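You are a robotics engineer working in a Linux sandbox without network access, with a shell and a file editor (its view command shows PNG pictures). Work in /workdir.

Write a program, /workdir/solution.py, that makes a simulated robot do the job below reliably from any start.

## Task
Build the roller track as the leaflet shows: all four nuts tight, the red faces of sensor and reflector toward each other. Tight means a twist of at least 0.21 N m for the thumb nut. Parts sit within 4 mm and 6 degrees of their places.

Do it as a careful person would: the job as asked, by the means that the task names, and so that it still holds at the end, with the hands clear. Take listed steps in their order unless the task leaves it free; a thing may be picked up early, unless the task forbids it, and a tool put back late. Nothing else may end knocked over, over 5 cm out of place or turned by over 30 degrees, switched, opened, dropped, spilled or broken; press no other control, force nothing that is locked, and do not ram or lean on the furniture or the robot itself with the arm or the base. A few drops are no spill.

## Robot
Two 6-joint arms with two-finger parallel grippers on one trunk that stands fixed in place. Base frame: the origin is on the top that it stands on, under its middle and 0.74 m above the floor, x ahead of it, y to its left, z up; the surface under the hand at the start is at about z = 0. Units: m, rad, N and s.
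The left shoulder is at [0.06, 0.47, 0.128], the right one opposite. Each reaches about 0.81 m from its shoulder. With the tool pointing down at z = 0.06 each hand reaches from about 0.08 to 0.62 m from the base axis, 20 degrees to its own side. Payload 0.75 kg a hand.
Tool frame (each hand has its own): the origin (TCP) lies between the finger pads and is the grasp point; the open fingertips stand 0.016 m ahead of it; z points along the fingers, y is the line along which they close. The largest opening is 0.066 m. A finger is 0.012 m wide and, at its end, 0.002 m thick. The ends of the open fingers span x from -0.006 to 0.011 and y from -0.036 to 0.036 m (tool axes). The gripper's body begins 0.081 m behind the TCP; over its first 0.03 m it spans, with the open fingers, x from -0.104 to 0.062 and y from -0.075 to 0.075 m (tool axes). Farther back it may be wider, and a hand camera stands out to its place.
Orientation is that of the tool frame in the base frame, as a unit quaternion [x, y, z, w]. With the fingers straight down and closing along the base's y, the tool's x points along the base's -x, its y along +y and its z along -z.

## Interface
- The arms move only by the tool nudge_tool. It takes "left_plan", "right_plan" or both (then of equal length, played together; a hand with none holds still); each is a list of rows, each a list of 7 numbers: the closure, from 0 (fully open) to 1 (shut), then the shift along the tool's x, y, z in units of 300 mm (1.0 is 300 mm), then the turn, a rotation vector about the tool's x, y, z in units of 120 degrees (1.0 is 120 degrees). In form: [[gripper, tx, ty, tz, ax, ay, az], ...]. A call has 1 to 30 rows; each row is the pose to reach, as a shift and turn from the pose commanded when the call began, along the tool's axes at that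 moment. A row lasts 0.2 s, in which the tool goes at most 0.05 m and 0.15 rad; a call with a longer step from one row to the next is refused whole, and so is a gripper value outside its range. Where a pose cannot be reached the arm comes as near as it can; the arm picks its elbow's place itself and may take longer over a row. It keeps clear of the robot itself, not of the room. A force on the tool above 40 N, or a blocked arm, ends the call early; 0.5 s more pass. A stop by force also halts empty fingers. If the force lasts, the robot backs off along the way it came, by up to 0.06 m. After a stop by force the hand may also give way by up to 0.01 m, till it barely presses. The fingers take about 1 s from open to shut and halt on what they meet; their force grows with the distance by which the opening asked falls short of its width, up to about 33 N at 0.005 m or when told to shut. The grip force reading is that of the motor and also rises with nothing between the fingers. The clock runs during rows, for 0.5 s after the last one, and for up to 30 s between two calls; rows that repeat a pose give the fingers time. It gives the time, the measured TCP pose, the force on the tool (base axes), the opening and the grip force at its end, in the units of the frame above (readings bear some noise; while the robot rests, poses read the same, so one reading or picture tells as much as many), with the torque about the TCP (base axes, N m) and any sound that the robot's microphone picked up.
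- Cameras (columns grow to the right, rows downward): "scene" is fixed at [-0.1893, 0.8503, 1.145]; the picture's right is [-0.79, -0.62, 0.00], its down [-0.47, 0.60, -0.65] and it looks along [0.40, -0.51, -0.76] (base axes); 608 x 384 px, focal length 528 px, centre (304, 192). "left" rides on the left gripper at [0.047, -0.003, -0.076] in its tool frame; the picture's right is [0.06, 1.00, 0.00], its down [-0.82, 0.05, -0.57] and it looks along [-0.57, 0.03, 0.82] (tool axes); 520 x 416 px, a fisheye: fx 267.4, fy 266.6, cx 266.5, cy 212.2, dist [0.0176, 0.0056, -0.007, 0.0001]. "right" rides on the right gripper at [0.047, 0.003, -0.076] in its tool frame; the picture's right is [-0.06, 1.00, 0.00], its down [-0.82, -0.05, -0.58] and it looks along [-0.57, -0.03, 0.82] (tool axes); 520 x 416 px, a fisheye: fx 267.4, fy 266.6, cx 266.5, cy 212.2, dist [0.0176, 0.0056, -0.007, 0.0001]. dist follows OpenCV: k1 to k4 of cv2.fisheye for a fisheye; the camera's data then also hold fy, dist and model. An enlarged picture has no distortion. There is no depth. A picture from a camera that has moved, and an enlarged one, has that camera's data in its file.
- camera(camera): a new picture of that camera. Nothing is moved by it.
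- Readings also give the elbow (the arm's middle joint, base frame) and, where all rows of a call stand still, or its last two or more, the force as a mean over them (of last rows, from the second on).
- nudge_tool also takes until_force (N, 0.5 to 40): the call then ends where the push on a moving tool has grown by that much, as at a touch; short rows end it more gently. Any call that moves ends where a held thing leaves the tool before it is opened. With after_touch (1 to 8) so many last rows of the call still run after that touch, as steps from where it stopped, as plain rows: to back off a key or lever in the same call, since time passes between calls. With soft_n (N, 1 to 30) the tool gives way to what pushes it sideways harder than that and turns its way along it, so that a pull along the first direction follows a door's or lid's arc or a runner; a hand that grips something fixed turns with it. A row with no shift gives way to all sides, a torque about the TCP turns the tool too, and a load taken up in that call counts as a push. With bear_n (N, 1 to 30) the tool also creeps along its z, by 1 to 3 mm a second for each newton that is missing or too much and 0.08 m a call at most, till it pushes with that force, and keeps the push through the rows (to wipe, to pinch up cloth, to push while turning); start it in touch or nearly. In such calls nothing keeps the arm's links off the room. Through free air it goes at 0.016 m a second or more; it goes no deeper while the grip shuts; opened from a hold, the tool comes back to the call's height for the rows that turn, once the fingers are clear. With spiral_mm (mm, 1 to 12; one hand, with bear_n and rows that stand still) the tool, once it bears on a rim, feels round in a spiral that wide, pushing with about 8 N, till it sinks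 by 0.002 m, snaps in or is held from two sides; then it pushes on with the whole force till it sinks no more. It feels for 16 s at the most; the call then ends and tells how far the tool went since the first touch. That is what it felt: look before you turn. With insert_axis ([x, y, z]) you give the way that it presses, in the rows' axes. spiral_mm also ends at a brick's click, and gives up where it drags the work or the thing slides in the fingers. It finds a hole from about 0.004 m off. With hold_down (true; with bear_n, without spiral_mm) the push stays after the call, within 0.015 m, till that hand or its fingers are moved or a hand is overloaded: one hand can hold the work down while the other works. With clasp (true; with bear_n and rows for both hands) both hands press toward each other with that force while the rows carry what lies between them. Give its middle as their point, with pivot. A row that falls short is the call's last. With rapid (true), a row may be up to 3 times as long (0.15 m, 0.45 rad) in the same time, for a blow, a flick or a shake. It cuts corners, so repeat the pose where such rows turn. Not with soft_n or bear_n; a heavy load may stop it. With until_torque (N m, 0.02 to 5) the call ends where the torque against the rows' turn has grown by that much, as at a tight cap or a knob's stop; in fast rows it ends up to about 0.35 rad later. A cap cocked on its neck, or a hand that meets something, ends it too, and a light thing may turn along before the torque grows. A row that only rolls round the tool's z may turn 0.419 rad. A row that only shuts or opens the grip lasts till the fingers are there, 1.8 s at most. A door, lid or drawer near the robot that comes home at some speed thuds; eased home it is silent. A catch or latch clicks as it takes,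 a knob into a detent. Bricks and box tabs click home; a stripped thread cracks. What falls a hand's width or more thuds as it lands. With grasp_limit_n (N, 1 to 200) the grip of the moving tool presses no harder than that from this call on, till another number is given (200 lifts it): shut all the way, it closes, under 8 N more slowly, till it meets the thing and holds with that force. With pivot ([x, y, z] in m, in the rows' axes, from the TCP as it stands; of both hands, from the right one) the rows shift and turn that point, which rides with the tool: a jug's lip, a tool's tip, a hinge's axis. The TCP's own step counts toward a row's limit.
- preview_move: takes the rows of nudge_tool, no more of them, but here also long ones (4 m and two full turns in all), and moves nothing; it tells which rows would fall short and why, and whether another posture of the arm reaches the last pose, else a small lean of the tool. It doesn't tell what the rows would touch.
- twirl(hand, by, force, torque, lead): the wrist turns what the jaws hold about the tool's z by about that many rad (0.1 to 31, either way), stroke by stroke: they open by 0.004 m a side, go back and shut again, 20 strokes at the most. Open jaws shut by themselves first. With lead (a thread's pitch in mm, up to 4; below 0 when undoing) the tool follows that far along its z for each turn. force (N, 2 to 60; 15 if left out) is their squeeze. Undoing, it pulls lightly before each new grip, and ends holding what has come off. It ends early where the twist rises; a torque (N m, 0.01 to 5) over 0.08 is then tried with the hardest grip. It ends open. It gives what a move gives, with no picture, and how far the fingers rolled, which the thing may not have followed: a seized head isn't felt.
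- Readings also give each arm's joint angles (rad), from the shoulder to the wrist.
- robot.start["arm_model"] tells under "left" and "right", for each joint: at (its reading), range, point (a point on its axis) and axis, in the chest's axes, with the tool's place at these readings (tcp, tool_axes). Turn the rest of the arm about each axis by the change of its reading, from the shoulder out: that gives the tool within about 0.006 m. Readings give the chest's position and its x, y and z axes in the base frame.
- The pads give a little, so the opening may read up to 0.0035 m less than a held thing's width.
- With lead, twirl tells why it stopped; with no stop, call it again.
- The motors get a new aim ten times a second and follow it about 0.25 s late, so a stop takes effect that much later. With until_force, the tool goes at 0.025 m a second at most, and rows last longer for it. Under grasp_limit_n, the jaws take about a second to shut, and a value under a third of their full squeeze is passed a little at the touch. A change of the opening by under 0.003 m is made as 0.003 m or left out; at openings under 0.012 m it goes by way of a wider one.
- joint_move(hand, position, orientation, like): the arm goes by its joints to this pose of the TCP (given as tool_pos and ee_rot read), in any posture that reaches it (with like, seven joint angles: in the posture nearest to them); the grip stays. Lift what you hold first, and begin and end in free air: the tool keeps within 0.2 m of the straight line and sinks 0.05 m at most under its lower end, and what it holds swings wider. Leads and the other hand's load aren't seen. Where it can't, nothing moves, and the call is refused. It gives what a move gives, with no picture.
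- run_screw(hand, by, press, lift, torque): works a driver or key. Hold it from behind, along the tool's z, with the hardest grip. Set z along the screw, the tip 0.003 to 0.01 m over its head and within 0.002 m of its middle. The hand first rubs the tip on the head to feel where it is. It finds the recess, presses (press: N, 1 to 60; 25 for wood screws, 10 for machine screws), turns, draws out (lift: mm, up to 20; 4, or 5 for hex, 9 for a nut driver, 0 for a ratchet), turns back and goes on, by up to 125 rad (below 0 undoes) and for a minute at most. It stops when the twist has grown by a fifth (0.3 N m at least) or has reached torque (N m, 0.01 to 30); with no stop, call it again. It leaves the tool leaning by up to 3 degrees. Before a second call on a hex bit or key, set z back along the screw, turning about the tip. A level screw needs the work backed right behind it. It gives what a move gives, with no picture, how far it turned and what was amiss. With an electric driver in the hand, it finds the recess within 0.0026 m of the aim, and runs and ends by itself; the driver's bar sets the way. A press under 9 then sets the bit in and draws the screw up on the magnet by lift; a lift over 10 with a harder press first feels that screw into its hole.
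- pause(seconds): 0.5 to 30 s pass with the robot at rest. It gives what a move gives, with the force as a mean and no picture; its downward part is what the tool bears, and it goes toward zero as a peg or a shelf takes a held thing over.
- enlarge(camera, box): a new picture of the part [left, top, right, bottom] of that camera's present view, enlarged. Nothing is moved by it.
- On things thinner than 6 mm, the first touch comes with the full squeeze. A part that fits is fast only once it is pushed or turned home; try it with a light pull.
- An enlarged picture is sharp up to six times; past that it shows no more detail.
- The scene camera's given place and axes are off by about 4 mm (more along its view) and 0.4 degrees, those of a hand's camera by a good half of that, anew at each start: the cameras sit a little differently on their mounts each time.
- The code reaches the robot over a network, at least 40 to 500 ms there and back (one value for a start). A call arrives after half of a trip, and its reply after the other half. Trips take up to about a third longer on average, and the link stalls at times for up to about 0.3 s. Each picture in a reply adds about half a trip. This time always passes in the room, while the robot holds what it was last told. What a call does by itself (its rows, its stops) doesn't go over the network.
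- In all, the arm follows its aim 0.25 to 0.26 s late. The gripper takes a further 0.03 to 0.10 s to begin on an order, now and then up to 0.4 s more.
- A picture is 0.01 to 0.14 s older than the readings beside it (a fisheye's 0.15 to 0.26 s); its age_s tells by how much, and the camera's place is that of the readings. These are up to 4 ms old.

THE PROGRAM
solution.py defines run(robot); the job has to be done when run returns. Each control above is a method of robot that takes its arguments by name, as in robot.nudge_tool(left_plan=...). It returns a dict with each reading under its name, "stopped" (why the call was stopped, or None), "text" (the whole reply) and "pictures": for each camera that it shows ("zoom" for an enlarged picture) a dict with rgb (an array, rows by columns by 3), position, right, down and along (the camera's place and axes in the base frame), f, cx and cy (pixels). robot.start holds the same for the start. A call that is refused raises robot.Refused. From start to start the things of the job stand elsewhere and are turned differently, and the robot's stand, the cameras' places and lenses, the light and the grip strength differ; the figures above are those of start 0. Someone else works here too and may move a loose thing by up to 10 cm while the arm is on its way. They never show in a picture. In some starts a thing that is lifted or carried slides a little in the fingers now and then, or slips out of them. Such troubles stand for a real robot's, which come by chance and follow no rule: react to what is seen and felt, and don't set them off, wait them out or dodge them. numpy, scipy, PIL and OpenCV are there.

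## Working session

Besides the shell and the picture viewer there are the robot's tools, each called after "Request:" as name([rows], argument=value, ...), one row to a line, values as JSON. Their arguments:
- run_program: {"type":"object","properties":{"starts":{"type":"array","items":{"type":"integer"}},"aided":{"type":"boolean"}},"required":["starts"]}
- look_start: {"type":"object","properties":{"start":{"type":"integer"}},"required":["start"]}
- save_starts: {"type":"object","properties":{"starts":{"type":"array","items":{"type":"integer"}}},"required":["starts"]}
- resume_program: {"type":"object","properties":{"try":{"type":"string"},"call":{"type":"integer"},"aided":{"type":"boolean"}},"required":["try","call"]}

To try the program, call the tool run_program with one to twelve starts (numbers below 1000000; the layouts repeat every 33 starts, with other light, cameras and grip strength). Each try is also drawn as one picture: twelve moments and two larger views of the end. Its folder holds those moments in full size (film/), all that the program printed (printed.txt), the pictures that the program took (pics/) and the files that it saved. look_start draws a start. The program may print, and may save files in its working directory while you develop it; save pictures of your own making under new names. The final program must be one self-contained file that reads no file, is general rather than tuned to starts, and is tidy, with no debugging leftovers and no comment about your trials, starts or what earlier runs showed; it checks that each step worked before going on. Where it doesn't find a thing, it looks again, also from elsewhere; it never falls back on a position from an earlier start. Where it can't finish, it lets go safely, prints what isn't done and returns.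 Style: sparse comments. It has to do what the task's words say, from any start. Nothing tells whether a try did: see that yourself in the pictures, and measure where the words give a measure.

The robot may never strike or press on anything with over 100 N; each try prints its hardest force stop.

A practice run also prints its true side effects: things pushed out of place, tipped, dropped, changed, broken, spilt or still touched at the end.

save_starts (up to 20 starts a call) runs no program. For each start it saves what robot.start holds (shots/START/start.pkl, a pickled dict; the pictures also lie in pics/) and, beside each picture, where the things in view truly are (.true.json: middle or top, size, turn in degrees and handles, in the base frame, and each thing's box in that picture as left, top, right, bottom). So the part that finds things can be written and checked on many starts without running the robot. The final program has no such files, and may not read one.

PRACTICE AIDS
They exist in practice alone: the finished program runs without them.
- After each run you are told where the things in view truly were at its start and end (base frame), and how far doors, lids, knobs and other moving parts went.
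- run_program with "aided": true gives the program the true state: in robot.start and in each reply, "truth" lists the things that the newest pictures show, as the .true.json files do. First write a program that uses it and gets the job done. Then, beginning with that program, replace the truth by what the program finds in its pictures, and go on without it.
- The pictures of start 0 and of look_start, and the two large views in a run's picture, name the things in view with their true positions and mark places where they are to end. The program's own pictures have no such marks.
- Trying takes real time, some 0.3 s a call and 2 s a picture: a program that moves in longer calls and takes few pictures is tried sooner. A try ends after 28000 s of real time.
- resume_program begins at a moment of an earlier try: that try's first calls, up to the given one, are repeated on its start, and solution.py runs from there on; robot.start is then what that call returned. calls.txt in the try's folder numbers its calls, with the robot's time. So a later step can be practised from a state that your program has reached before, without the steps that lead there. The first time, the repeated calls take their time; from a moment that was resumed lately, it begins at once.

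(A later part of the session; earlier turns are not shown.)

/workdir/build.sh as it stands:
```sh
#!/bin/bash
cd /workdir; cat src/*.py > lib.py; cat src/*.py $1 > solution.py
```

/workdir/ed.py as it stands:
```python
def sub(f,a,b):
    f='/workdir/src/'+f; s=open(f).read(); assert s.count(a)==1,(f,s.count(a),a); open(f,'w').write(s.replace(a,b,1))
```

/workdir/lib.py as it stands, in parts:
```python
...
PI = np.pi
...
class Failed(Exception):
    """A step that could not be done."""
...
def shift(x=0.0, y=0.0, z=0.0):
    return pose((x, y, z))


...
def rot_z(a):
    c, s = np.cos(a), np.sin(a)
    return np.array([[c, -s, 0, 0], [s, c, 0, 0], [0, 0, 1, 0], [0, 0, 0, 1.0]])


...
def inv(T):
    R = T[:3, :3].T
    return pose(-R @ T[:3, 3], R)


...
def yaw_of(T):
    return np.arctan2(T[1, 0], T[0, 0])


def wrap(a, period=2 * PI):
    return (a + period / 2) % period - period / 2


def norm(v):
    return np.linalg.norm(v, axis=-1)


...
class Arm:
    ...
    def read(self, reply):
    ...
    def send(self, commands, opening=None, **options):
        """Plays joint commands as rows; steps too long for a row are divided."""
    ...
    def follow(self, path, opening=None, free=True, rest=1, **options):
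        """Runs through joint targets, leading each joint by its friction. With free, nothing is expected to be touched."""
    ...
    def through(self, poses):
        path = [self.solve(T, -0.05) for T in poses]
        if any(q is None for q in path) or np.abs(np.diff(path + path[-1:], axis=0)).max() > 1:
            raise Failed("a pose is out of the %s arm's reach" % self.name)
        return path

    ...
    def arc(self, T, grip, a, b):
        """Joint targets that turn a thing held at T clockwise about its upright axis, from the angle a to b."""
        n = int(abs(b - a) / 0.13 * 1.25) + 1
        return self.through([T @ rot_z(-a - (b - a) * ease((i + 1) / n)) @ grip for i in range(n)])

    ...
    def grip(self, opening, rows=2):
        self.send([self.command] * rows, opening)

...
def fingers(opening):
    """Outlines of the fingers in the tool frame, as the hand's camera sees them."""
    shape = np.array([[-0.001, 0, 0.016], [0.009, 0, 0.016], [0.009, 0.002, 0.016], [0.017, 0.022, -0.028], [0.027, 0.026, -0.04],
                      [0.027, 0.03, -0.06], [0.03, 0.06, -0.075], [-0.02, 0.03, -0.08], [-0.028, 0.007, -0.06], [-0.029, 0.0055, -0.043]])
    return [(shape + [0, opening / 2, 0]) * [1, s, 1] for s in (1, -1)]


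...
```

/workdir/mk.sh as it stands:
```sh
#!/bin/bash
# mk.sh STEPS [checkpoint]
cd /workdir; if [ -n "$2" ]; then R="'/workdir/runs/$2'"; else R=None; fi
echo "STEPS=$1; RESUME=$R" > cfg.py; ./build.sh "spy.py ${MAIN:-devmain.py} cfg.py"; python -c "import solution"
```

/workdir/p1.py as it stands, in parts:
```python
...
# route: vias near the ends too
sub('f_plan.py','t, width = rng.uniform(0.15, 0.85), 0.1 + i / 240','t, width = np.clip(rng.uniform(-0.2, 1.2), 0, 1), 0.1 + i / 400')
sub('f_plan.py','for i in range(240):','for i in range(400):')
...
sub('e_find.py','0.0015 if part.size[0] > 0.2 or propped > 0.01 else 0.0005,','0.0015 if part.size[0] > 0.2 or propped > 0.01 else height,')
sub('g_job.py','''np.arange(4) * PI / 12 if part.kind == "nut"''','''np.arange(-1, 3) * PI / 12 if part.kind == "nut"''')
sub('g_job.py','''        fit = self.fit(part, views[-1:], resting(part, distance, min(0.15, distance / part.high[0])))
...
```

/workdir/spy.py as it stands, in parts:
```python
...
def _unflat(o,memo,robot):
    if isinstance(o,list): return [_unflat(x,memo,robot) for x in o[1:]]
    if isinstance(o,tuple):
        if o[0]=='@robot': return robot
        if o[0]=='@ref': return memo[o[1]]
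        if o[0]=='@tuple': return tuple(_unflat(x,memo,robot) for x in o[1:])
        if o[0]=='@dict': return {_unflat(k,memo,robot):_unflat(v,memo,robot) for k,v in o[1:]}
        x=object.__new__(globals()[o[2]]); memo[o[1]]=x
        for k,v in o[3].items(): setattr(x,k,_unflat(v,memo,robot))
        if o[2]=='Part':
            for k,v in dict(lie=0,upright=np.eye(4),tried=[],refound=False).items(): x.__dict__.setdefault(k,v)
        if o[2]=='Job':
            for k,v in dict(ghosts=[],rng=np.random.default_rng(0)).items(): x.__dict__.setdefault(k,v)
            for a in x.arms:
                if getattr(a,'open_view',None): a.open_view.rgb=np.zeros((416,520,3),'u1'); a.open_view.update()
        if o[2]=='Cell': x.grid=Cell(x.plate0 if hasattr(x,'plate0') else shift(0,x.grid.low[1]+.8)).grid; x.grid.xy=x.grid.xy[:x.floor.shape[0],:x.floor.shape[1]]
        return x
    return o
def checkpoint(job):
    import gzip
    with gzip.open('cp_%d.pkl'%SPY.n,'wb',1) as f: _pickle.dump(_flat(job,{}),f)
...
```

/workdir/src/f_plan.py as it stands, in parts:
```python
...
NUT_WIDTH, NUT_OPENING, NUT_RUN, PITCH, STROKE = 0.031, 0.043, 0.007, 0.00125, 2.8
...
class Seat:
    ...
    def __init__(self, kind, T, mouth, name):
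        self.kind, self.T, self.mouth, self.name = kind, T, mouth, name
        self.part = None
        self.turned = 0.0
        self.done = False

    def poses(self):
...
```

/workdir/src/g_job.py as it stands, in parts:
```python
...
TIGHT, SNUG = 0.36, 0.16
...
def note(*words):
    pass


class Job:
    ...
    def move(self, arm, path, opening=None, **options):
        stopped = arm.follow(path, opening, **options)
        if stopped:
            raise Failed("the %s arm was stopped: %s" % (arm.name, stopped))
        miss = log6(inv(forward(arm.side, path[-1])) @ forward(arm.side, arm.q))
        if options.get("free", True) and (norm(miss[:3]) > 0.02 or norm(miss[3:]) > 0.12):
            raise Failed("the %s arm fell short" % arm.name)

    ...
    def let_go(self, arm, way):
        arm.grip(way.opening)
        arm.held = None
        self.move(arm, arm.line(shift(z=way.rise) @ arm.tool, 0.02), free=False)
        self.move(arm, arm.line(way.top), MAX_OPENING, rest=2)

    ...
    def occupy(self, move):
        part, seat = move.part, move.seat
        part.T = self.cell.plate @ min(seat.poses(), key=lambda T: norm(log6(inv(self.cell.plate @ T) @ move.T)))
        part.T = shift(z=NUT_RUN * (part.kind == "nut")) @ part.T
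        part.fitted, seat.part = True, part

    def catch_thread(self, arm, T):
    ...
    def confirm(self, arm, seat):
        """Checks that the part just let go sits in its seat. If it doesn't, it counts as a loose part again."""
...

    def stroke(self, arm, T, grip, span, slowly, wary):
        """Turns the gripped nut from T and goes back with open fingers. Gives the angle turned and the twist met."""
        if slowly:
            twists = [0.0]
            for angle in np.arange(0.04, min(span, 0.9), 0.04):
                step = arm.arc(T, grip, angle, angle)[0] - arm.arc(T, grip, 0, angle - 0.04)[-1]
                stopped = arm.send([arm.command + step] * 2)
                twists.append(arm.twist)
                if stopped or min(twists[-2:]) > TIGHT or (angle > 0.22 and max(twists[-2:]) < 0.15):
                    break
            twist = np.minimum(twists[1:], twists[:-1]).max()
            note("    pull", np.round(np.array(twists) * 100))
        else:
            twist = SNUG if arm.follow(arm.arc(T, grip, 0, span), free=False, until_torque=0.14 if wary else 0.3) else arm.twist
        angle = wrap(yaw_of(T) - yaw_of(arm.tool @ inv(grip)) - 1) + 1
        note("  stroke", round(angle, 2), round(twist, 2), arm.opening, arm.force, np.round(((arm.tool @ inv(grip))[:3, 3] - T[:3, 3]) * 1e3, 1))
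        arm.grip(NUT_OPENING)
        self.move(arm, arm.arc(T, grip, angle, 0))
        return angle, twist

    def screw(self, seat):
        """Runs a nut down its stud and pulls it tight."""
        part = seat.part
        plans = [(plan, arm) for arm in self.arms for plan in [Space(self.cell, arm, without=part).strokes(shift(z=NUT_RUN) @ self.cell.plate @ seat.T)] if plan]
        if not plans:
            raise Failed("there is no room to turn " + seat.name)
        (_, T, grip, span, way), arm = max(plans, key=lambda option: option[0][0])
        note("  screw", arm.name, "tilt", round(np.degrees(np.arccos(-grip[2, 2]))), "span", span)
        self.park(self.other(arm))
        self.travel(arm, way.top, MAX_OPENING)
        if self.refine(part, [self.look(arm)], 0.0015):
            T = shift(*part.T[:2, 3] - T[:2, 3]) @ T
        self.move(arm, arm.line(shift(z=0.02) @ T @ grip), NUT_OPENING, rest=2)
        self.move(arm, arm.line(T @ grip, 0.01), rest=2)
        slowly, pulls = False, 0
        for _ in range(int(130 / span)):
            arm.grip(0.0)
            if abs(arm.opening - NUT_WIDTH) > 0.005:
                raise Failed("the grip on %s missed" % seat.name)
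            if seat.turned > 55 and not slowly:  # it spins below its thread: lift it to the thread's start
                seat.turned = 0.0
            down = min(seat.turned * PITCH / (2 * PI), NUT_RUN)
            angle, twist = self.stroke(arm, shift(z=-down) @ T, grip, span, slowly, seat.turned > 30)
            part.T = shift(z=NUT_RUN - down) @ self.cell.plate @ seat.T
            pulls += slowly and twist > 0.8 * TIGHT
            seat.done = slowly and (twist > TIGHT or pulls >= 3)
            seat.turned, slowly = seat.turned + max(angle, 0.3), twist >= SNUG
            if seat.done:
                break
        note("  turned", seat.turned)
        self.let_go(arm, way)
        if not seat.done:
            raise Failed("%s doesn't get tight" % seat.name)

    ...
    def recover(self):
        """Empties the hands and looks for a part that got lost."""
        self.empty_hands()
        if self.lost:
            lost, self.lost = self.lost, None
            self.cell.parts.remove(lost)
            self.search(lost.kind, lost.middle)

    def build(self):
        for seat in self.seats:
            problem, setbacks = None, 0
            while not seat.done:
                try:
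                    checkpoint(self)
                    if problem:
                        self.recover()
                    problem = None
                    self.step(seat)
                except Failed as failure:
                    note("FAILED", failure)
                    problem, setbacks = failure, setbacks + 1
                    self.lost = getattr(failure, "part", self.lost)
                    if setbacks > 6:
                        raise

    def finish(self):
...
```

```bash
cd /workdir; cat > e1.py <<'EOF'
from ed import sub
import re
s=open('src/g_job.py').read()
a=s.index('    def stroke(self, arm, T, grip, span, slowly, wary):')
b=s.index('    def screw(self, seat):')
s=s[:a]+'''    def pull(self, arm, T, grip, span):
        """Turns the gripped nut from T in small steps till it is tight or the fingers slip. Gives the twist that was held."""
        angle, twists, start = 0.0, [0.0], arm.tool @ inv(grip)
        while angle < span and min(twists[-2:]) < TIGHT and sum(twist > SNUG for twist in twists) < 20:
            step = 0.12 if len(twists) > 2 and max(twists[-2:]) < SNUG else 0.04
            before, after = arm.through([T @ rot_z(-a) @ grip for a in (angle, angle + step)])
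            angle += step
            stopped = arm.send([arm.command + after - before] * 2)
            twists.append(arm.twist)
            if stopped or norm((arm.tool @ inv(grip) - start)[:2, 3]) > 0.004:
                break
        note("    pull", np.round(np.array(twists) * 100))
        return np.minimum(twists[1:], twists[:-1]).max()

    def stroke(self, arm, T, grip, span, slowly):
        """Turns the gripped nut from T and goes back with open fingers. Gives the angle turned and the twist met."""
        if slowly:
            twist = self.pull(arm, T, grip, span - 0.1)
        else:
            twist = SNUG if arm.follow(arm.arc(T, grip, 0, span), free=False, until_torque=0.25) else arm.twist
        angle = wrap(yaw_of(T) - yaw_of(arm.tool @ inv(grip)) - 1) + 1
        note("  stroke", round(angle, 2), round(twist, 2), arm.opening, arm.force, np.round(((arm.tool @ inv(grip))[:3, 3] - T[:3, 3]) * 1e3, 1))
        arm.grip(NUT_OPENING)
        self.move(arm, arm.arc(T, grip, angle, 0))
        return angle, twist

'''+s[b:]
open('src/g_job.py','w').write(s)
sub('g_job.py','''        slowly, pulls = False, 0
        for _ in range(int(130 / span)):
            arm.grip(0.0)
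            if abs(arm.opening - NUT_WIDTH) > 0.005:
                raise Failed("the grip on %s missed" % seat.name)
            if seat.turned > 55 and not slowly:  # it spins below its thread: lift it to the thread's start
                seat.turned = 0.0
            down = min(seat.turned * PITCH / (2 * PI), NUT_RUN)
            angle, twist = self.stroke(arm, shift(z=-down) @ T, grip, span, slowly, seat.turned > 30)
            part.T = shift(z=NUT_RUN - down) @ self.cell.plate @ seat.T
            pulls += slowly and twist > 0.8 * TIGHT
            seat.done = slowly and (twist > TIGHT or pulls >= 3)
            seat.turned, slowly = seat.turned + max(angle, 0.3), twist >= SNUG
            if seat.done:
                break
''','''        pulls = 0
        for _ in range(int(130 / span)):
            arm.grip(0.0)
            if abs(arm.opening - NUT_WIDTH) > 0.005:
                raise Failed("the grip on %s missed" % seat.name)
            if seat.turned > 55 and not seat.snug:  # it spins below its thread: lift it to the thread's start
                seat.turned = 0.0
            down = min(seat.turned * PITCH / (2 * PI), NUT_RUN)
            left = NUT_RUN * 2 * PI / PITCH - seat.turned
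            slowly = seat.snug or -10 < left < 0.5
            angle, twist = self.stroke(arm, shift(z=-down) @ T, grip, span if slowly or left < 0 else min(span, left - 0.2), slowly)
            part.T = shift(z=NUT_RUN - down) @ self.cell.plate @ seat.T
            pulls += slowly and twist > 0.8 * TIGHT
            seat.done = slowly and (twist >= TIGHT or pulls >= 3)
            seat.turned, seat.snug = seat.turned + max(angle, 0.1), twist >= SNUG
            if seat.done:
                break
''')
sub('f_plan.py','''        self.done = False
''','''        self.snug = self.done = False
''')
sub('g_job.py','''    def build(self):
        for seat in self.seats:
            problem, setbacks = None, 0
            while not seat.done:
                try:
                    checkpoint(self)
                    if problem:
                        self.recover()
                    problem = None
                    self.step(seat)
                except Failed as failure:
                    note("FAILED", failure)
                    problem, setbacks = failure, setbacks + 1
                    self.lost = getattr(failure, "part", self.lost)
                    if setbacks > 6:
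                        raise
''','''    def complete(self, seat):
        """Works at one seat till it is done, recovering from setbacks."""
        problem, setbacks = None, 0
        while not seat.done:
            try:
                checkpoint(self)
                if problem:
                    self.recover()
                problem = None
                self.step(seat)
            except Failed as failure:
                note("FAILED", failure)
                problem, setbacks = failure, setbacks + 1
                self.lost = getattr(failure, "part", self.lost)
                if setbacks > 7:
                    raise

    def build(self):
        nuts = [seat for seat in self.seats if seat.kind == "nut"]
        for seat in self.seats:
            self.complete(seat)
            if seat in nuts[-1:]:
                for nut in nuts:  # a strip settles under its second nut, so all get one more pull
                    nut.done = False
                    self.complete(nut)
''')
EOF
python e1.py; sed -i "s/if o\[2\]=='Job':/if o[2]=='Seat': x.__dict__.setdefault('snug',False)\n        if o[2]=='Job':/" spy.py; ./mk.sh 1; grep -n "turned" src/*.py
```

```text
src/a_base.py:202:            turned = np.abs(q - last) > 0.0007
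src/a_base.py:203:            lead = np.where(turned, np.sign(q - last), lead)
src/a_base.py:204:            last = np.where(turned, q, last)
src/b_vision.py:293:        """A kernel that takes the weighted means over rectangles (x0, x1, y0, y1, weight) turned by yaw."""
src/f_plan.py:228:        self.turned = 0.0
src/g_job.py:455:        """Turns the gripped nut from T and goes back with open fingers. Gives the angle turned and the twist met."""
src/g_job.py:485:            if seat.turned > 55 and not seat.snug:  # it spins below its thread: lift it to the thread's start
src/g_job.py:486:                seat.turned = 0.0
src/g_job.py:487:            down = min(seat.turned * PITCH / (2 * PI), NUT_RUN)
src/g_job.py:488:            left = NUT_RUN * 2 * PI / PITCH - seat.turned
src/g_job.py:494:            seat.turned, seat.snug = seat.turned + max(angle, 0.1), twist >= SNUG
src/g_job.py:497:        note("  turned", seat.turned)
```

```bash
cd /workdir; cat > e2.py <<'EOF'
from ed import sub
sub('g_job.py','''            if abs(arm.opening - NUT_WIDTH) > 0.005:
                raise Failed("the grip on %s missed" % seat.name)
''','''            if abs(arm.opening - NUT_WIDTH) > 0.005:
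                self.let_go(arm, way)
                self.confirm(arm, seat)
                raise Failed("the grip on %s missed" % seat.name)
''')
sub('g_job.py','''        part.fitted, seat.part = True, part
''','''        part.fitted, seat.part, seat.turned, seat.snug = True, part, 0.0, False
''')
EOF
python e2.py; ./mk.sh 1; cp solution.py sol_033.py
```

```text
(no output)
```

Request:
run_program(starts=[10,11,14,15,16,18,19,20,21,23,26,27])

```text
start 10: the program ran to its end; ended at 3203 s after 1446 calls; force stops 0; side effects: rt nut2 on the floor; picture: runs/033_start10/film.png
truly, at the start (base frame, m): slotted rail middle [0.297, 0.198, 0.02], turned 2.0 degrees; guide strip middle [0.39, 0.313, 0.008], turned 2.0 degrees; slotted rail middle [0.308, 0.249, 0.02], turned -1.0 degrees; guide strip middle [0.433, 0.356, 0.008], turned 1.0 degrees; plain roller middle [0.613, -0.383, 0.014], turned -150.0 degrees; plain roller middle [0.273, -0.501, 0.024], turned -85.0 degrees; plain roller middle [0.256, -0.31, 0.024], turned -85.0 degrees; brake roller middle [0.351, -0.091, 0.026], turned -50.0 degrees; plain roller middle [0.264, -0.406, 0.024], turned -85.0 degrees; light sensor middle [0.102, 0.293, 0.038], turned 102.0 degrees; reflector middle [0.629, 0.22, 0.038], turned -176.0 degrees; end stop middle [0.326, 0.406, 0.031], turned -87.0 degrees; thumb nut middle [0.294, -0.597, 0.009], turned -162.0 degrees; thumb nut middle [0.471, -0.128, 0.009], turned -129.0 degrees; thumb nut middle [0.458, -0.402, 0.009], turned 36.0 degrees; thumb nut middle [0.497, -0.521, 0.009], turned -24.0 degrees
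truly, at the end (base frame, m): slotted rail middle [0.438, -0.003, 0.032], turned -90.0 degrees; guide strip middle [0.262, -0.003, 0.06], turned -90.0 degrees; slotted rail middle [0.262, -0.003, 0.032], turned -90.0 degrees; guide strip middle [0.438, -0.003, 0.06], turned 90.0 degrees; plain roller middle [0.35, -0.099, 0.042], turned 90.0 degrees; plain roller middle [0.35, 0.046, 0.042], turned -90.0 degrees; plain roller middle [0.349, 0.093, 0.042], turned -90.0 degrees; brake roller middle [0.349, -0.051, 0.042], turned -90.0 degrees; plain roller middle [0.352, -0.003, 0.042], turned -90.0 degrees; light sensor middle [0.102, 0.293, 0.038], turned 102.0 degrees; reflector middle [0.629, 0.22, 0.038], turned -176.0 degrees; end stop middle [0.326, 0.406, 0.031], turned -87.0 degrees; thumb nut middle [0.438, -0.127, 0.077], turned -73.0 degrees; thumb nut middle [0.262, 0.123, 0.077], turned 163.0 degrees; thumb nut middle [0.438, 0.123, 0.077], turned -136.0 degrees; lip balm tub middle [0.284, 0.528, 0.042], turned -99.0 degrees
EXC Failed('a nut was not in sight')
['nut 4', 'end stop', 'sensor', 'reflector'] 9
calls 1446 pics 385 t 3202.6 real 2824 cpu 263

start 11: the program ran to its end; ended at 2530 s after 1332 calls; force stops 0; side effects: none; picture: runs/033_start11/film.png
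truly, at the start (base frame, m): slotted rail middle [0.337, 0.134, 0.02], turned -12.0 degrees; guide strip middle [0.373, 0.261, 0.008], turned 3.0 degrees; slotted rail middle [0.381, 0.2, 0.02], turned -1.0 degrees; guide strip middle [0.264, 0.342, 0.008], turned -1.0 degrees; plain roller middle [0.206, -0.622, 0.014], turned -101.0 degrees; plain roller middle [0.287, -0.528, 0.024], turned -91.0 degrees; plain roller middle [0.29, -0.336, 0.024], turned -91.0 degrees; brake roller middle [0.289, -0.384, 0.024], turned -91.0 degrees; plain roller middle [0.334, -0.191, 0.026], turned 60.0 degrees; light sensor middle [0.433, 0.411, 0.038], turned 169.0 degrees; reflector middle [0.513, 0.123, 0.038], turned 160.0 degrees; end stop middle [0.573, 0.362, 0.031], turned -31.0 degrees; thumb nut middle [0.602, -0.433, 0.009], turned 159.0 degrees; thumb nut middle [0.498, -0.471, 0.009], turned -179.0 degrees; thumb nut middle [0.454, -0.622, 0.009], turned -146.0 degrees; thumb nut middle [0.562, -0.542, 0.009], turned 6.0 degrees
truly, at the end (base frame, m): slotted rail middle [0.262, -0.053, 0.032], turned -90.0 degrees; guide strip middle [0.438, -0.052, 0.06], turned -90.0 degrees; slotted rail middle [0.438, -0.053, 0.032], turned -90.0 degrees; guide strip middle [0.261, -0.052, 0.06], turned 90.0 degrees; plain roller middle [0.349, -0.052, 0.042], turned 90.0 degrees; plain roller middle [0.35, -0.004, 0.042], turned -90.0 degrees; plain roller middle [0.35, -0.148, 0.042], turned -90.0 degrees; brake roller middle [0.35, -0.1, 0.042], turned -90.0 degrees; plain roller middle [0.348, 0.044, 0.042], turned 90.0 degrees; light sensor middle [0.438, -0.23, 0.05], turned -90.0 degrees; reflector middle [0.262, -0.231, 0.05], turned -90.0 degrees; end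 stop middle [0.35, -0.259, 0.043], turned -90.0 degrees; thumb nut middle [0.262, -0.178, 0.077], turned 2.0 degrees; thumb nut middle [0.438, 0.073, 0.077], turned 161.0 degrees; thumb nut middle [0.438, -0.177, 0.077], turned -105.0 degrees; thumb nut middle [0.262, 0.072, 0.077], turned 135.0 degrees
[] 1
calls 1332 pics 208 t 2529.8 real 2412 cpu 171

start 14: the program ran to its end; ended at 2424 s after 1198 calls; force stops 0; side effects: none; picture: runs/033_start14/film.png
truly, at the start (base frame, m): slotted rail middle [0.367, 0.197, 0.02], turned 4.0 degrees; guide strip middle [0.333, 0.301, 0.008], turned -3.0 degrees; slotted rail middle [0.37, 0.249, 0.02], turned 1.0 degrees; guide strip middle [0.318, 0.376, 0.008], turned 4.0 degrees; plain roller middle [0.375, -0.548, 0.014], turned 84.0 degrees; plain roller middle [0.306, -0.459, 0.024], turned -92.0 degrees; plain roller middle [0.355, -0.032, 0.026], turned 144.0 degrees; brake roller middle [0.312, -0.315, 0.024], turned -92.0 degrees; plain roller middle [0.31, -0.363, 0.024], turned -92.0 degrees; light sensor middle [0.658, 0.251, 0.038], turned 174.0 degrees; reflector middle [0.584, 0.28, 0.038], turned -69.0 degrees; end stop middle [0.533, 0.465, 0.031], turned 7.0 degrees; thumb nut middle [0.591, -0.429, 0.009], turned -56.0 degrees; thumb nut middle [0.484, -0.07, 0.009], turned 156.0 degrees; thumb nut middle [0.449, -0.323, 0.009], turned -163.0 degrees; thumb nut middle [0.568, -0.372, 0.009], turned -102.0 degrees
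truly, at the end (base frame, m): slotted rail middle [0.438, -0.003, 0.032], turned -90.0 degrees; guide strip middle [0.262, -0.003, 0.06], turned -90.0 degrees; slotted rail middle [0.262, -0.003, 0.032], turned -90.0 degrees; guide strip middle [0.438, -0.003, 0.06], turned 90.0 degrees; plain roller middle [0.349, -0.003, 0.042], turned 90.0 degrees; plain roller middle [0.35, 0.046, 0.042], turned -90.0 degrees; plain roller middle [0.35, 0.094, 0.042], turned -90.0 degrees; brake roller middle [0.349, -0.051, 0.042], turned 90.0 degrees; plain roller middle [0.35, -0.099, 0.042], turned 90.0 degrees; light sensor middle [0.438, -0.18, 0.05], turned -90.0 degrees; reflector middle [0.262, -0.181, 0.05], turned -90.0 degrees; end stop middle [0.35, -0.209, 0.043], turned -90.0 degrees; thumb nut middle [0.262, -0.128, 0.077], turned -18.0 degrees; thumb nut middle [0.438, 0.123, 0.077], turned 132.0 degrees; thumb nut middle [0.262, 0.123, 0.077], turned 103.0 degrees; thumb nut middle [0.438, -0.128, 0.077], turned -106.0 degrees
[] 0
calls 1198 pics 222 t 2424.2 real 2197 cpu 165

start 15: the program ran to its end; ended at 2518 s after 1232 calls; force stops 0; side effects: none; picture: runs/033_start15/film.png
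truly, at the start (base frame, m): slotted rail middle [0.327, 0.233, 0.02], turned 2.0 degrees; guide strip middle [0.34, 0.333, 0.008], turned 0.0 degrees; slotted rail middle [0.317, 0.291, 0.02], turned 3.0 degrees; guide strip middle [0.328, 0.393, 0.008], turned 3.0 degrees; plain roller middle [0.285, -0.37, 0.024], turned -101.0 degrees; plain roller middle [0.277, -0.417, 0.024], turned -101.0 degrees; plain roller middle [0.45, 0.08, 0.026], turned -32.0 degrees; brake roller middle [0.305, -0.542, 0.014], turned -83.0 degrees; plain roller middle [0.294, -0.323, 0.024], turned -101.0 degrees; light sensor middle [0.524, 0.547, 0.038], turned 154.0 degrees; reflector middle [0.532, 0.471, 0.038], turned -60.0 degrees; end stop middle [0.275, 0.477, 0.031], turned -119.0 degrees; thumb nut middle [0.474, -0.115, 0.009], turned -5.0 degrees; thumb nut middle [0.537, -0.292, 0.009], turned -12.0 degrees; thumb nut middle [0.474, -0.47, 0.009], turned -125.0 degrees; thumb nut middle [0.595, -0.464, 0.009], turned -67.0 degrees
truly, at the end (base frame, m): slotted rail middle [0.438, 0.047, 0.032], turned 90.0 degrees; guide strip middle [0.438, 0.047, 0.06], turned 90.0 degrees; slotted rail middle [0.262, 0.047, 0.032], turned -90.0 degrees; guide strip middle [0.262, 0.048, 0.06], turned -90.0 degrees; plain roller middle [0.35, -0.048, 0.042], turned 90.0 degrees; plain roller middle [0.35, 0.096, 0.042], turned 90.0 degrees; plain roller middle [0.35, 0.143, 0.042], turned -90.0 degrees; brake roller middle [0.351, -0.001, 0.042], turned 90.0 degrees; plain roller middle [0.348, 0.048, 0.042], turned -90.0 degrees; light sensor middle [0.438, -0.131, 0.05], turned -90.0 degrees; reflector middle [0.262, -0.13, 0.05], turned -90.0 degrees; end stop middle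 [0.35, -0.159, 0.043], turned 90.0 degrees; thumb nut middle [0.438, 0.172, 0.077], turned -73.0 degrees; thumb nut middle [0.438, -0.078, 0.077], turned 87.0 degrees; thumb nut middle [0.262, 0.173, 0.077], turned 162.0 degrees; thumb nut middle [0.262, -0.077, 0.077], turned -15.0 degrees
[] 1
calls 1232 pics 204 t 2517.6 real 2319 cpu 163

start 16: the program ran to its end; ended at 2294 s after 1152 calls; force stops 0; side effects: none; picture: runs/033_start16/film.png
truly, at the start (base frame, m): slotted rail middle [0.307, 0.13, 0.02], turned -10.0 degrees; guide strip middle [0.322, 0.247, 0.008], turned 5.0 degrees; slotted rail middle [0.33, 0.197, 0.02], turned 0.0 degrees; guide strip middle [0.286, 0.303, 0.008], turned -3.0 degrees; plain roller middle [0.279, -0.461, 0.024], turned -78.0 degrees; plain roller middle [0.289, -0.508, 0.024], turned -78.0 degrees; plain roller middle [0.274, -0.186, 0.026], turned -43.0 degrees; brake roller middle [0.389, -0.621, 0.014], turned 68.0 degrees; plain roller middle [0.269, -0.414, 0.024], turned -78.0 degrees; light sensor middle [0.517, 0.193, 0.038], turned -180.0 degrees; reflector middle [0.462, 0.353, 0.038], turned -104.0 degrees; end stop middle [0.275, 0.373, 0.031], turned -69.0 degrees; thumb nut middle [0.423, -0.165, 0.009], turned -173.0 degrees; thumb nut middle [0.47, -0.359, 0.009], turned -175.0 degrees; thumb nut middle [0.469, -0.453, 0.009], turned -72.0 degrees; thumb nut middle [0.234, -0.599, 0.009], turned -103.0 degrees
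truly, at the end (base frame, m): slotted rail middle [0.388, -0.053, 0.032], turned 90.0 degrees; guide strip middle [0.212, -0.052, 0.06], turned 90.0 degrees; slotted rail middle [0.212, -0.053, 0.032], turned -90.0 degrees; guide strip middle [0.388, -0.053, 0.06], turned 90.0 degrees; plain roller middle [0.3, -0.053, 0.042], turned -90.0 degrees; plain roller middle [0.299, -0.005, 0.042], turned -90.0 degrees; plain roller middle [0.3, 0.043, 0.042], turned 90.0 degrees; brake roller middle [0.301, -0.101, 0.042], turned -90.0 degrees; plain roller middle [0.299, -0.149, 0.042], turned -90.0 degrees; light sensor middle [0.388, -0.231, 0.05], turned -90.0 degrees; reflector middle [0.212, -0.231, 0.05], turned -89.0 degrees; end stop middle [0.3, -0.259, 0.043], turned -90.0 degrees; thumb nut middle [0.388, 0.072, 0.077], turned -162.0 degrees; thumb nut middle [0.212, -0.177, 0.077], turned 58.0 degrees; thumb nut middle [0.388, -0.178, 0.077], turned -48.0 degrees; thumb nut middle [0.212, 0.073, 0.077], turned -14.0 degrees
[] 1
calls 1152 pics 208 t 2293.9 real 2145 cpu 141

start 18: the program ran to its end; ended at 2320 s after 1133 calls; force stops 0; side effects: none; picture: runs/033_start18/film.png
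truly, at the start (base frame, m): slotted rail middle [0.255, 0.176, 0.02], turned 5.0 degrees; guide strip middle [0.356, 0.305, 0.008], turned -3.0 degrees; slotted rail middle [0.304, 0.248, 0.02], turned -6.0 degrees; guide strip middle [0.33, 0.351, 0.008], turned 0.0 degrees; plain roller middle [0.277, -0.581, 0.014], turned -94.0 degrees; plain roller middle [0.279, -0.473, 0.024], turned -90.0 degrees; plain roller middle [0.311, -0.125, 0.026], turned -74.0 degrees; brake roller middle [0.278, -0.329, 0.024], turned -90.0 degrees; plain roller middle [0.278, -0.377, 0.024], turned -90.0 degrees; light sensor middle [0.62, 0.38, 0.038], turned -143.0 degrees; reflector middle [0.537, 0.255, 0.038], turned 37.0 degrees; end stop middle [0.374, 0.426, 0.031], turned 16.0 degrees; thumb nut middle [0.424, 0.044, 0.009], turned 166.0 degrees; thumb nut middle [0.427, -0.294, 0.009], turned 93.0 degrees; thumb nut middle [0.6, -0.395, 0.009], turned 11.0 degrees; thumb nut middle [0.457, -0.35, 0.009], turned -103.0 degrees
truly, at the end (base frame, m): slotted rail middle [0.388, -0.003, 0.032], turned 90.0 degrees; guide strip middle [0.388, -0.002, 0.06], turned -90.0 degrees; slotted rail middle [0.212, -0.002, 0.032], turned 90.0 degrees; guide strip middle [0.212, -0.002, 0.06], turned -90.0 degrees; plain roller middle [0.298, -0.003, 0.042], turned -90.0 degrees; plain roller middle [0.299, 0.046, 0.042], turned -90.0 degrees; plain roller middle [0.301, 0.094, 0.042], turned -90.0 degrees; brake roller middle [0.299, -0.05, 0.042], turned -90.0 degrees; plain roller middle [0.3, -0.098, 0.042], turned -90.0 degrees; light sensor middle [0.388, -0.18, 0.05], turned -90.0 degrees; reflector middle [0.212, -0.18, 0.05], turned -91.0 degrees; end stop middle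 [0.3, -0.209, 0.043], turned -90.0 degrees; thumb nut middle [0.388, 0.122, 0.077], turned 165.0 degrees; thumb nut middle [0.388, -0.128, 0.077], turned 13.0 degrees; thumb nut middle [0.212, -0.128, 0.077], turned 50.0 degrees; thumb nut middle [0.212, 0.123, 0.078], turned -16.0 degrees
[] 0
calls 1133 pics 206 t 2320.0 real 2078 cpu 142

start 19: the program ran to its end; ended at 3023 s after 1427 calls; force stops 1, the hardest at 40 N; side effects: none; picture: runs/033_start19/film.png
truly, at the start (base frame, m): slotted rail middle [0.352, 0.135, 0.02], turned 1.0 degrees; guide strip middle [0.418, 0.388, 0.008], turned 1.0 degrees; slotted rail middle [0.162, 0.245, 0.02], turned -27.0 degrees; guide strip middle [0.585, 0.314, 0.008], turned 170.0 degrees; plain roller middle [0.294, -0.461, 0.024], turned -92.0 degrees; plain roller middle [0.292, -0.509, 0.024], turned -92.0 degrees; plain roller middle [0.342, -0.184, 0.026], turned -126.0 degrees; brake roller middle [0.345, -0.616, 0.014], turned -122.0 degrees; plain roller middle [0.296, -0.413, 0.024], turned -92.0 degrees; light sensor middle [0.42, 0.203, 0.038], turned 81.0 degrees; reflector middle [0.641, 0.192, 0.038], turned 41.0 degrees; end stop middle [0.371, 0.295, 0.031], turned -112.0 degrees; thumb nut middle [0.439, -0.42, 0.009], turned 149.0 degrees; thumb nut middle [0.492, -0.616, 0.009], turned 137.0 degrees; thumb nut middle [0.66, -0.378, 0.009], turned -31.0 degrees; leaflet middle [0.611, -0.087, 0.133], turned -88.0 degrees
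truly, at the end (base frame, m): slotted rail middle [0.262, -0.052, 0.032], turned 90.0 degrees; guide strip middle [0.438, -0.052, 0.06], turned -90.0 degrees; slotted rail middle [0.438, -0.052, 0.032], turned -90.0 degrees; guide strip middle [0.262, -0.052, 0.06], turned 90.0 degrees; plain roller middle [0.35, -0.148, 0.042], turned 90.0 degrees; plain roller middle [0.35, -0.004, 0.042], turned -90.0 degrees; plain roller middle [0.35, 0.043, 0.042], turned -90.0 degrees; brake roller middle [0.351, -0.1, 0.042], turned 90.0 degrees; plain roller middle [0.348, -0.052, 0.042], turned 90.0 degrees; light sensor middle [0.438, -0.231, 0.05], turned -90.0 degrees; reflector middle [0.262, -0.231, 0.05], turned -90.0 degrees; end stop middle [0.35, -0.259, 0.043], turned 90.0 degrees; thumb nut middle [0.438, 0.073, 0.077], turned 105.0 degrees; thumb nut middle [0.438, -0.177, 0.077], turned -179.0 degrees; thumb nut middle [0.262, -0.177, 0.077], turned -41.0 degrees; thumb nut middle [0.262, 0.073, 0.078], turned -178.0 degrees
[] 6
calls 1427 pics 274 t 3022.6 real 2779 cpu 227

start 20: the program ran to its end; ended at 2519 s after 1420 calls; force stops 0; side effects: none; picture: runs/033_start20/film.png
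truly, at the start (base frame, m): slotted rail middle [0.37, 0.231, 0.02], turned -11.0 degrees; guide strip middle [0.613, 0.456, 0.008], turned 101.0 degrees; slotted rail middle [0.276, 0.332, 0.02], turned -166.0 degrees; guide strip middle [0.38, 0.401, 0.008], turned 0.0 degrees; plain roller middle [0.306, -0.352, 0.024], turned -97.0 degrees; plain roller middle [0.38, -0.043, 0.026], turned -61.0 degrees; plain roller middle [0.324, -0.21, 0.024], turned -97.0 degrees; brake roller middle [0.257, -0.515, 0.014], turned 74.0 degrees; plain roller middle [0.312, -0.305, 0.024], turned -97.0 degrees; light sensor middle [0.517, 0.477, 0.038], turned -24.0 degrees; reflector middle [0.393, 0.504, 0.038], turned -148.0 degrees; end stop middle [0.29, 0.452, 0.031], turned -81.0 degrees; thumb nut middle [0.469, -0.219, 0.009], turned 107.0 degrees; thumb nut middle [0.498, -0.316, 0.009], turned -162.0 degrees; thumb nut middle [0.675, -0.322, 0.009], turned 106.0 degrees; thumb nut middle [0.567, -0.365, 0.009], turned -29.0 degrees
truly, at the end (base frame, m): slotted rail middle [0.381, 0.226, 0.02], turned -10.0 degrees; guide strip middle [0.613, 0.456, 0.008], turned 101.0 degrees; slotted rail middle [0.437, 0.048, 0.032], turned -90.0 degrees; guide strip middle [0.38, 0.401, 0.008], turned 0.0 degrees; plain roller middle [0.306, -0.352, 0.024], turned -97.0 degrees; plain roller middle [0.175, -0.006, 0.014], turned 0.0 degrees; plain roller middle [0.324, -0.21, 0.024], turned -97.0 degrees; brake roller middle [0.257, -0.515, 0.014], turned 74.0 degrees; plain roller middle [0.312, -0.305, 0.024], turned -97.0 degrees; light sensor middle [0.517, 0.477, 0.038], turned -24.0 degrees; reflector middle [0.393, 0.504, 0.038], turned -148.0 degrees; end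 stop middle [0.29, 0.452, 0.031], turned -81.0 degrees; thumb nut middle [0.469, -0.219, 0.009], turned 107.0 degrees; thumb nut middle [0.498, -0.316, 0.009], turned -162.0 degrees; thumb nut middle [0.675, -0.322, 0.009], turned 106.0 degrees; thumb nut middle [0.567, -0.365, 0.009], turned -29.0 degrees
EXC Failed("the near rail doesn't go into its place")
['near rail', 'roller 1', 'roller 2', 'roller 3', 'roller 4', 'roller 5', 'far strip', 'near strip', 'nut 1', 'nut 2', 'nut 3', 'nut 4', 'end stop', 'sensor', 'reflector'] 8
calls 1420 pics 388 t 2519.0 real 2510 cpu 252

start 21: the program ran to its end; ended at 2313 s after 1125 calls; force stops 0; side effects: none; picture: runs/033_start21/film.png
truly, at the start (base frame, m): slotted rail middle [0.594, 0.26, 0.02], turned 65.0 degrees; guide strip middle [0.24, 0.186, 0.008], turned 173.0 degrees; slotted rail middle [0.284, 0.045, 0.02], turned 29.0 degrees; guide strip middle [0.342, 0.311, 0.008], turned -178.0 degrees; plain roller middle [0.304, -0.289, 0.026], turned -149.0 degrees; plain roller middle [0.183, -0.659, 0.018], turned -88.0 degrees; plain roller middle [0.32, -0.465, 0.024], turned -114.0 degrees; brake roller middle [0.406, -0.167, 0.026], turned 4.0 degrees; plain roller middle [0.281, -0.553, 0.024], turned -114.0 degrees; light sensor middle [0.498, 0.096, 0.038], turned 4.0 degrees; reflector middle [0.457, 0.205, 0.038], turned 145.0 degrees; end stop middle [0.238, 0.25, 0.031], turned -77.0 degrees; thumb nut middle [0.466, -0.485, 0.009], turned 25.0 degrees; thumb nut middle [0.622, -0.516, 0.009], turned -52.0 degrees; thumb nut middle [0.557, -0.535, 0.009], turned -152.0 degrees; thumb nut middle [0.531, -0.649, 0.009], turned 158.0 degrees
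truly, at the end (base frame, m): slotted rail middle [0.262, -0.153, 0.032], turned -90.0 degrees; guide strip middle [0.439, -0.153, 0.06], turned -90.0 degrees; slotted rail middle [0.438, -0.152, 0.032], turned 90.0 degrees; guide strip middle [0.261, -0.153, 0.06], turned 90.0 degrees; plain roller middle [0.35, -0.248, 0.042], turned 90.0 degrees; plain roller middle [0.348, -0.153, 0.042], turned -90.0 degrees; plain roller middle [0.348, -0.056, 0.042], turned -90.0 degrees; brake roller middle [0.35, -0.2, 0.042], turned -90.0 degrees; plain roller middle [0.348, -0.105, 0.042], turned 90.0 degrees; light sensor middle [0.438, -0.331, 0.05], turned -90.0 degrees; reflector middle [0.262, -0.331, 0.05], turned -90.0 degrees; end stop middle [0.35, -0.359, 0.043], turned -90.0 degrees; thumb nut middle [0.438, -0.028, 0.077], turned 72.0 degrees; thumb nut middle [0.262, -0.277, 0.077], turned -46.0 degrees; thumb nut middle [0.262, -0.027, 0.077], turned -47.0 degrees; thumb nut middle [0.438, -0.278, 0.077], turned 72.0 degrees
[] 1
calls 1125 pics 210 t 2313.0 real 2053 cpu 174

start 23: the program ran to its end; ended at 2893 s after 1327 calls; force stops 0; side effects: none; picture: runs/033_start23/film.png
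truly, at the start (base frame, m): slotted rail middle [0.387, 0.16, 0.02], turned -1.0 degrees; guide strip middle [0.163, 0.254, 0.008], turned -161.0 degrees; slotted rail middle [0.455, 0.209, 0.02], turned 5.0 degrees; guide strip middle [0.523, 0.45, 0.008], turned 98.0 degrees; plain roller middle [0.333, -0.536, 0.02], turned 52.0 degrees; plain roller middle [0.558, -0.528, 0.014], turned -71.0 degrees; plain roller middle [0.318, -0.291, 0.024], turned -117.0 degrees; brake roller middle [0.345, -0.085, 0.026], turned 115.0 degrees; plain roller middle [0.333, -0.428, 0.024], turned -90.0 degrees; light sensor middle [0.446, 0.295, 0.038], turned -73.0 degrees; reflector middle [0.459, 0.357, 0.038], turned -85.0 degrees; end stop middle [0.337, 0.379, 0.031], turned 112.0 degrees; thumb nut middle [0.491, -0.43, 0.009], turned -37.0 degrees; thumb nut middle [0.482, -0.073, 0.009], turned 32.0 degrees; thumb nut middle [0.495, -0.265, 0.009], turned 99.0 degrees; thumb nut middle [0.555, -0.411, 0.009], turned 121.0 degrees
truly, at the end (base frame, m): slotted rail middle [0.438, -0.052, 0.032], turned -90.0 degrees; guide strip middle [0.262, -0.053, 0.06], turned -90.0 degrees; slotted rail middle [0.262, -0.053, 0.032], turned -90.0 degrees; guide strip middle [0.438, -0.052, 0.06], turned -90.0 degrees; plain roller middle [0.35, -0.148, 0.042], turned -90.0 degrees; plain roller middle [0.348, -0.052, 0.042], turned -90.0 degrees; plain roller middle [0.349, 0.043, 0.042], turned -90.0 degrees; brake roller middle [0.349, -0.1, 0.042], turned 90.0 degrees; plain roller middle [0.35, -0.004, 0.042], turned -90.0 degrees; light sensor middle [0.438, -0.23, 0.05], turned -91.0 degrees; reflector middle [0.262, -0.231, 0.05], turned -89.0 degrees; end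 stop middle [0.35, -0.259, 0.043], turned 90.0 degrees; thumb nut middle [0.438, -0.177, 0.077], turned -46.0 degrees; thumb nut middle [0.438, 0.073, 0.077], turned 66.0 degrees; thumb nut middle [0.262, 0.073, 0.077], turned 136.0 degrees; thumb nut middle [0.262, -0.177, 0.077], turned 131.0 degrees
[] 1
calls 1327 pics 249 t 2893.2 real 2608 cpu 183

start 26: the program ran to its end; ended at 2255 s after 1086 calls; force stops 0; side effects: none; picture: runs/033_start26/film.png
truly, at the start (base frame, m): slotted rail middle [0.301, 0.172, 0.02], turned -5.0 degrees; guide strip middle [0.33, 0.299, 0.008], turned 0.0 degrees; slotted rail middle [0.295, 0.254, 0.02], turned 3.0 degrees; guide strip middle [0.32, 0.339, 0.008], turned 2.0 degrees; plain roller middle [0.264, -0.412, 0.024], turned -84.0 degrees; plain roller middle [0.212, -0.57, 0.014], turned -89.0 degrees; plain roller middle [0.158, -0.241, 0.015], turned -90.0 degrees; brake roller middle [0.502, -0.52, 0.014], turned -109.0 degrees; plain roller middle [0.292, -0.065, 0.026], turned -159.0 degrees; light sensor middle [0.497, 0.498, 0.038], turned -145.0 degrees; reflector middle [0.574, 0.268, 0.038], turned 114.0 degrees; end stop middle [0.337, 0.413, 0.031], turned -87.0 degrees; thumb nut middle [0.424, -0.108, 0.009], turned -92.0 degrees; thumb nut middle [0.424, -0.194, 0.009], turned -103.0 degrees; thumb nut middle [0.552, -0.356, 0.009], turned -108.0 degrees; thumb nut middle [0.438, -0.301, 0.009], turned 90.0 degrees
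truly, at the end (base frame, m): slotted rail middle [0.212, -0.003, 0.032], turned 90.0 degrees; guide strip middle [0.212, -0.003, 0.06], turned -90.0 degrees; slotted rail middle [0.388, -0.003, 0.032], turned 90.0 degrees; guide strip middle [0.388, -0.003, 0.06], turned 90.0 degrees; plain roller middle [0.299, 0.046, 0.042], turned -90.0 degrees; plain roller middle [0.302, -0.003, 0.042], turned 90.0 degrees; plain roller middle [0.299, -0.099, 0.042], turned -90.0 degrees; brake roller middle [0.298, -0.051, 0.042], turned -90.0 degrees; plain roller middle [0.301, 0.093, 0.042], turned 90.0 degrees; light sensor middle [0.388, -0.181, 0.05], turned -91.0 degrees; reflector middle [0.212, -0.18, 0.05], turned -91.0 degrees; end stop middle [0.3, -0.21, 0.043], turned -90.0 degrees; thumb nut middle [0.388, 0.122, 0.077], turned 169.0 degrees; thumb nut middle [0.212, -0.128, 0.077], turned 130.0 degrees; thumb nut middle [0.212, 0.122, 0.077], turned 135.0 degrees; thumb nut middle [0.388, -0.128, 0.077], turned 13.0 degrees
[] 1
calls 1086 pics 207 t 2255.3 real 2032 cpu 143

start 27: the program ran to its end; ended at 2435 s after 1129 calls; force stops 0; side effects: none; picture: runs/033_start27/film.png
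truly, at the start (base frame, m): slotted rail middle [0.38, 0.195, 0.02], turned 0.0 degrees; guide strip middle [0.398, 0.306, 0.008], turned -1.0 degrees; slotted rail middle [0.329, 0.258, 0.02], turned 178.0 degrees; guide strip middle [0.383, 0.358, 0.008], turned -4.0 degrees; plain roller middle [0.292, -0.403, 0.024], turned -91.0 degrees; plain roller middle [0.279, -0.561, 0.014], turned 65.0 degrees; plain roller middle [0.249, 0.036, 0.026], turned -33.0 degrees; brake roller middle [0.362, -0.04, 0.026], turned -11.0 degrees; plain roller middle [0.293, -0.355, 0.024], turned -91.0 degrees; light sensor middle [0.117, 0.047, 0.038], turned 135.0 degrees; reflector middle [0.543, 0.43, 0.038], turned 7.0 degrees; end stop middle [0.269, 0.451, 0.031], turned -76.0 degrees; thumb nut middle [0.426, -0.248, 0.009], turned 0.0 degrees; thumb nut middle [0.572, -0.519, 0.009], turned 133.0 degrees; thumb nut middle [0.511, -0.523, 0.009], turned 34.0 degrees; thumb nut middle [0.417, -0.508, 0.009], turned 81.0 degrees
truly, at the end (base frame, m): slotted rail middle [0.262, -0.003, 0.032], turned -90.0 degrees; guide strip middle [0.262, -0.002, 0.06], turned -90.0 degrees; slotted rail middle [0.438, -0.003, 0.032], turned 90.0 degrees; guide strip middle [0.438, -0.003, 0.06], turned 90.0 degrees; plain roller middle [0.35, -0.098, 0.042], turned -90.0 degrees; plain roller middle [0.35, 0.046, 0.042], turned 90.0 degrees; plain roller middle [0.349, 0.093, 0.042], turned 90.0 degrees; brake roller middle [0.349, -0.05, 0.042], turned -90.0 degrees; plain roller middle [0.352, -0.002, 0.042], turned -90.0 degrees; light sensor middle [0.438, -0.181, 0.05], turned -89.0 degrees; reflector middle [0.262, -0.18, 0.05], turned -90.0 degrees; end stop middle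 [0.35, -0.209, 0.043], turned -90.0 degrees; thumb nut middle [0.262, -0.127, 0.077], turned -105.0 degrees; thumb nut middle [0.262, 0.123, 0.077], turned 12.0 degrees; thumb nut middle [0.438, 0.123, 0.077], turned -44.0 degrees; thumb nut middle [0.438, -0.127, 0.077], turned 75.0 degrees
[] 0
calls 1129 pics 202 t 2434.8 real 2204 cpu 175
```

```bash
cd /workdir; for s in 10 11 15 16 19 20 21 23 26; do echo "-- $s"; grep "FAILED\| ! " runs/033_start$s/log.txt | grep -v "torque grew" | cut -c1-170; done
```

```text
-- 10
450 FAILED the nut is not where it should be
1083 FAILED a nut was not in sight
1136 FAILED a nut was not in sight
1189 FAILED a nut was not in sight
1246 FAILED a nut was not in sight
1300 FAILED a nut was not in sight
1349 FAILED a nut was not in sight
1398 FAILED a nut was not in sight
1446 FAILED a nut was not in sight
-- 11
323 ! nudge_tool stopped in row 6 (right hand): the held thing left the tool; the commanded pose is now the measured one
323 FAILED the right arm was stopped: stopped in row 6 (right hand): the held thing left the tool; the commanded pose is now the measured one
-- 15
1099 ! nudge_tool stopped in row 4 (right hand): the held thing left the tool; the commanded pose is now the measured one
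1099 FAILED the right arm was stopped: stopped in row 4 (right hand): the held thing left the tool; the commanded pose is now the measured one
1221 ! nudge_tool stopped in row 2 (left hand): it sank and bears again, or is held from two sides; the commanded pose is now the measured one
-- 16
323 FAILED the strip is not where it should be
-- 19
140 ! nudge_tool stopped in row 3 (left hand): the force on the tool passed its limit at 40 N (the readings are from after the stop); the commanded pose is now the measur
427 FAILED the strip is not where it should be
439 FAILED the strip can't be got at
452 FAILED the strip can't be gripped as planned
456 FAILED the strip can't be got at
501 FAILED the strip can't be gripped as planned
505 FAILED the strip can't be got at
1370 ! nudge_tool stopped in row 2 (right hand): it sank and bears again, or is held from two sides; the commanded pose is now the measured one
-- 20
283 FAILED the near rail doesn't go into its place
433 FAILED the near rail doesn't go into its place
583 FAILED the near rail doesn't go into its place
755 FAILED a pose is out of the left arm's reach
919 FAILED the near rail doesn't go into its place
1086 FAILED the near rail doesn't go into its place
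1257 FAILED the near rail doesn't go into its place
1409 FAILED the near rail doesn't go into its place
-- 21
392 FAILED the strip can't be gripped as planned
-- 23
82 FAILED the nut is not where it should be
1268 ! nudge_tool stopped in row 2 (right hand): it sank and bears again, or is held from two sides; the commanded pose is now the measured one
-- 26
749 FAILED the nut is not where it should be
```

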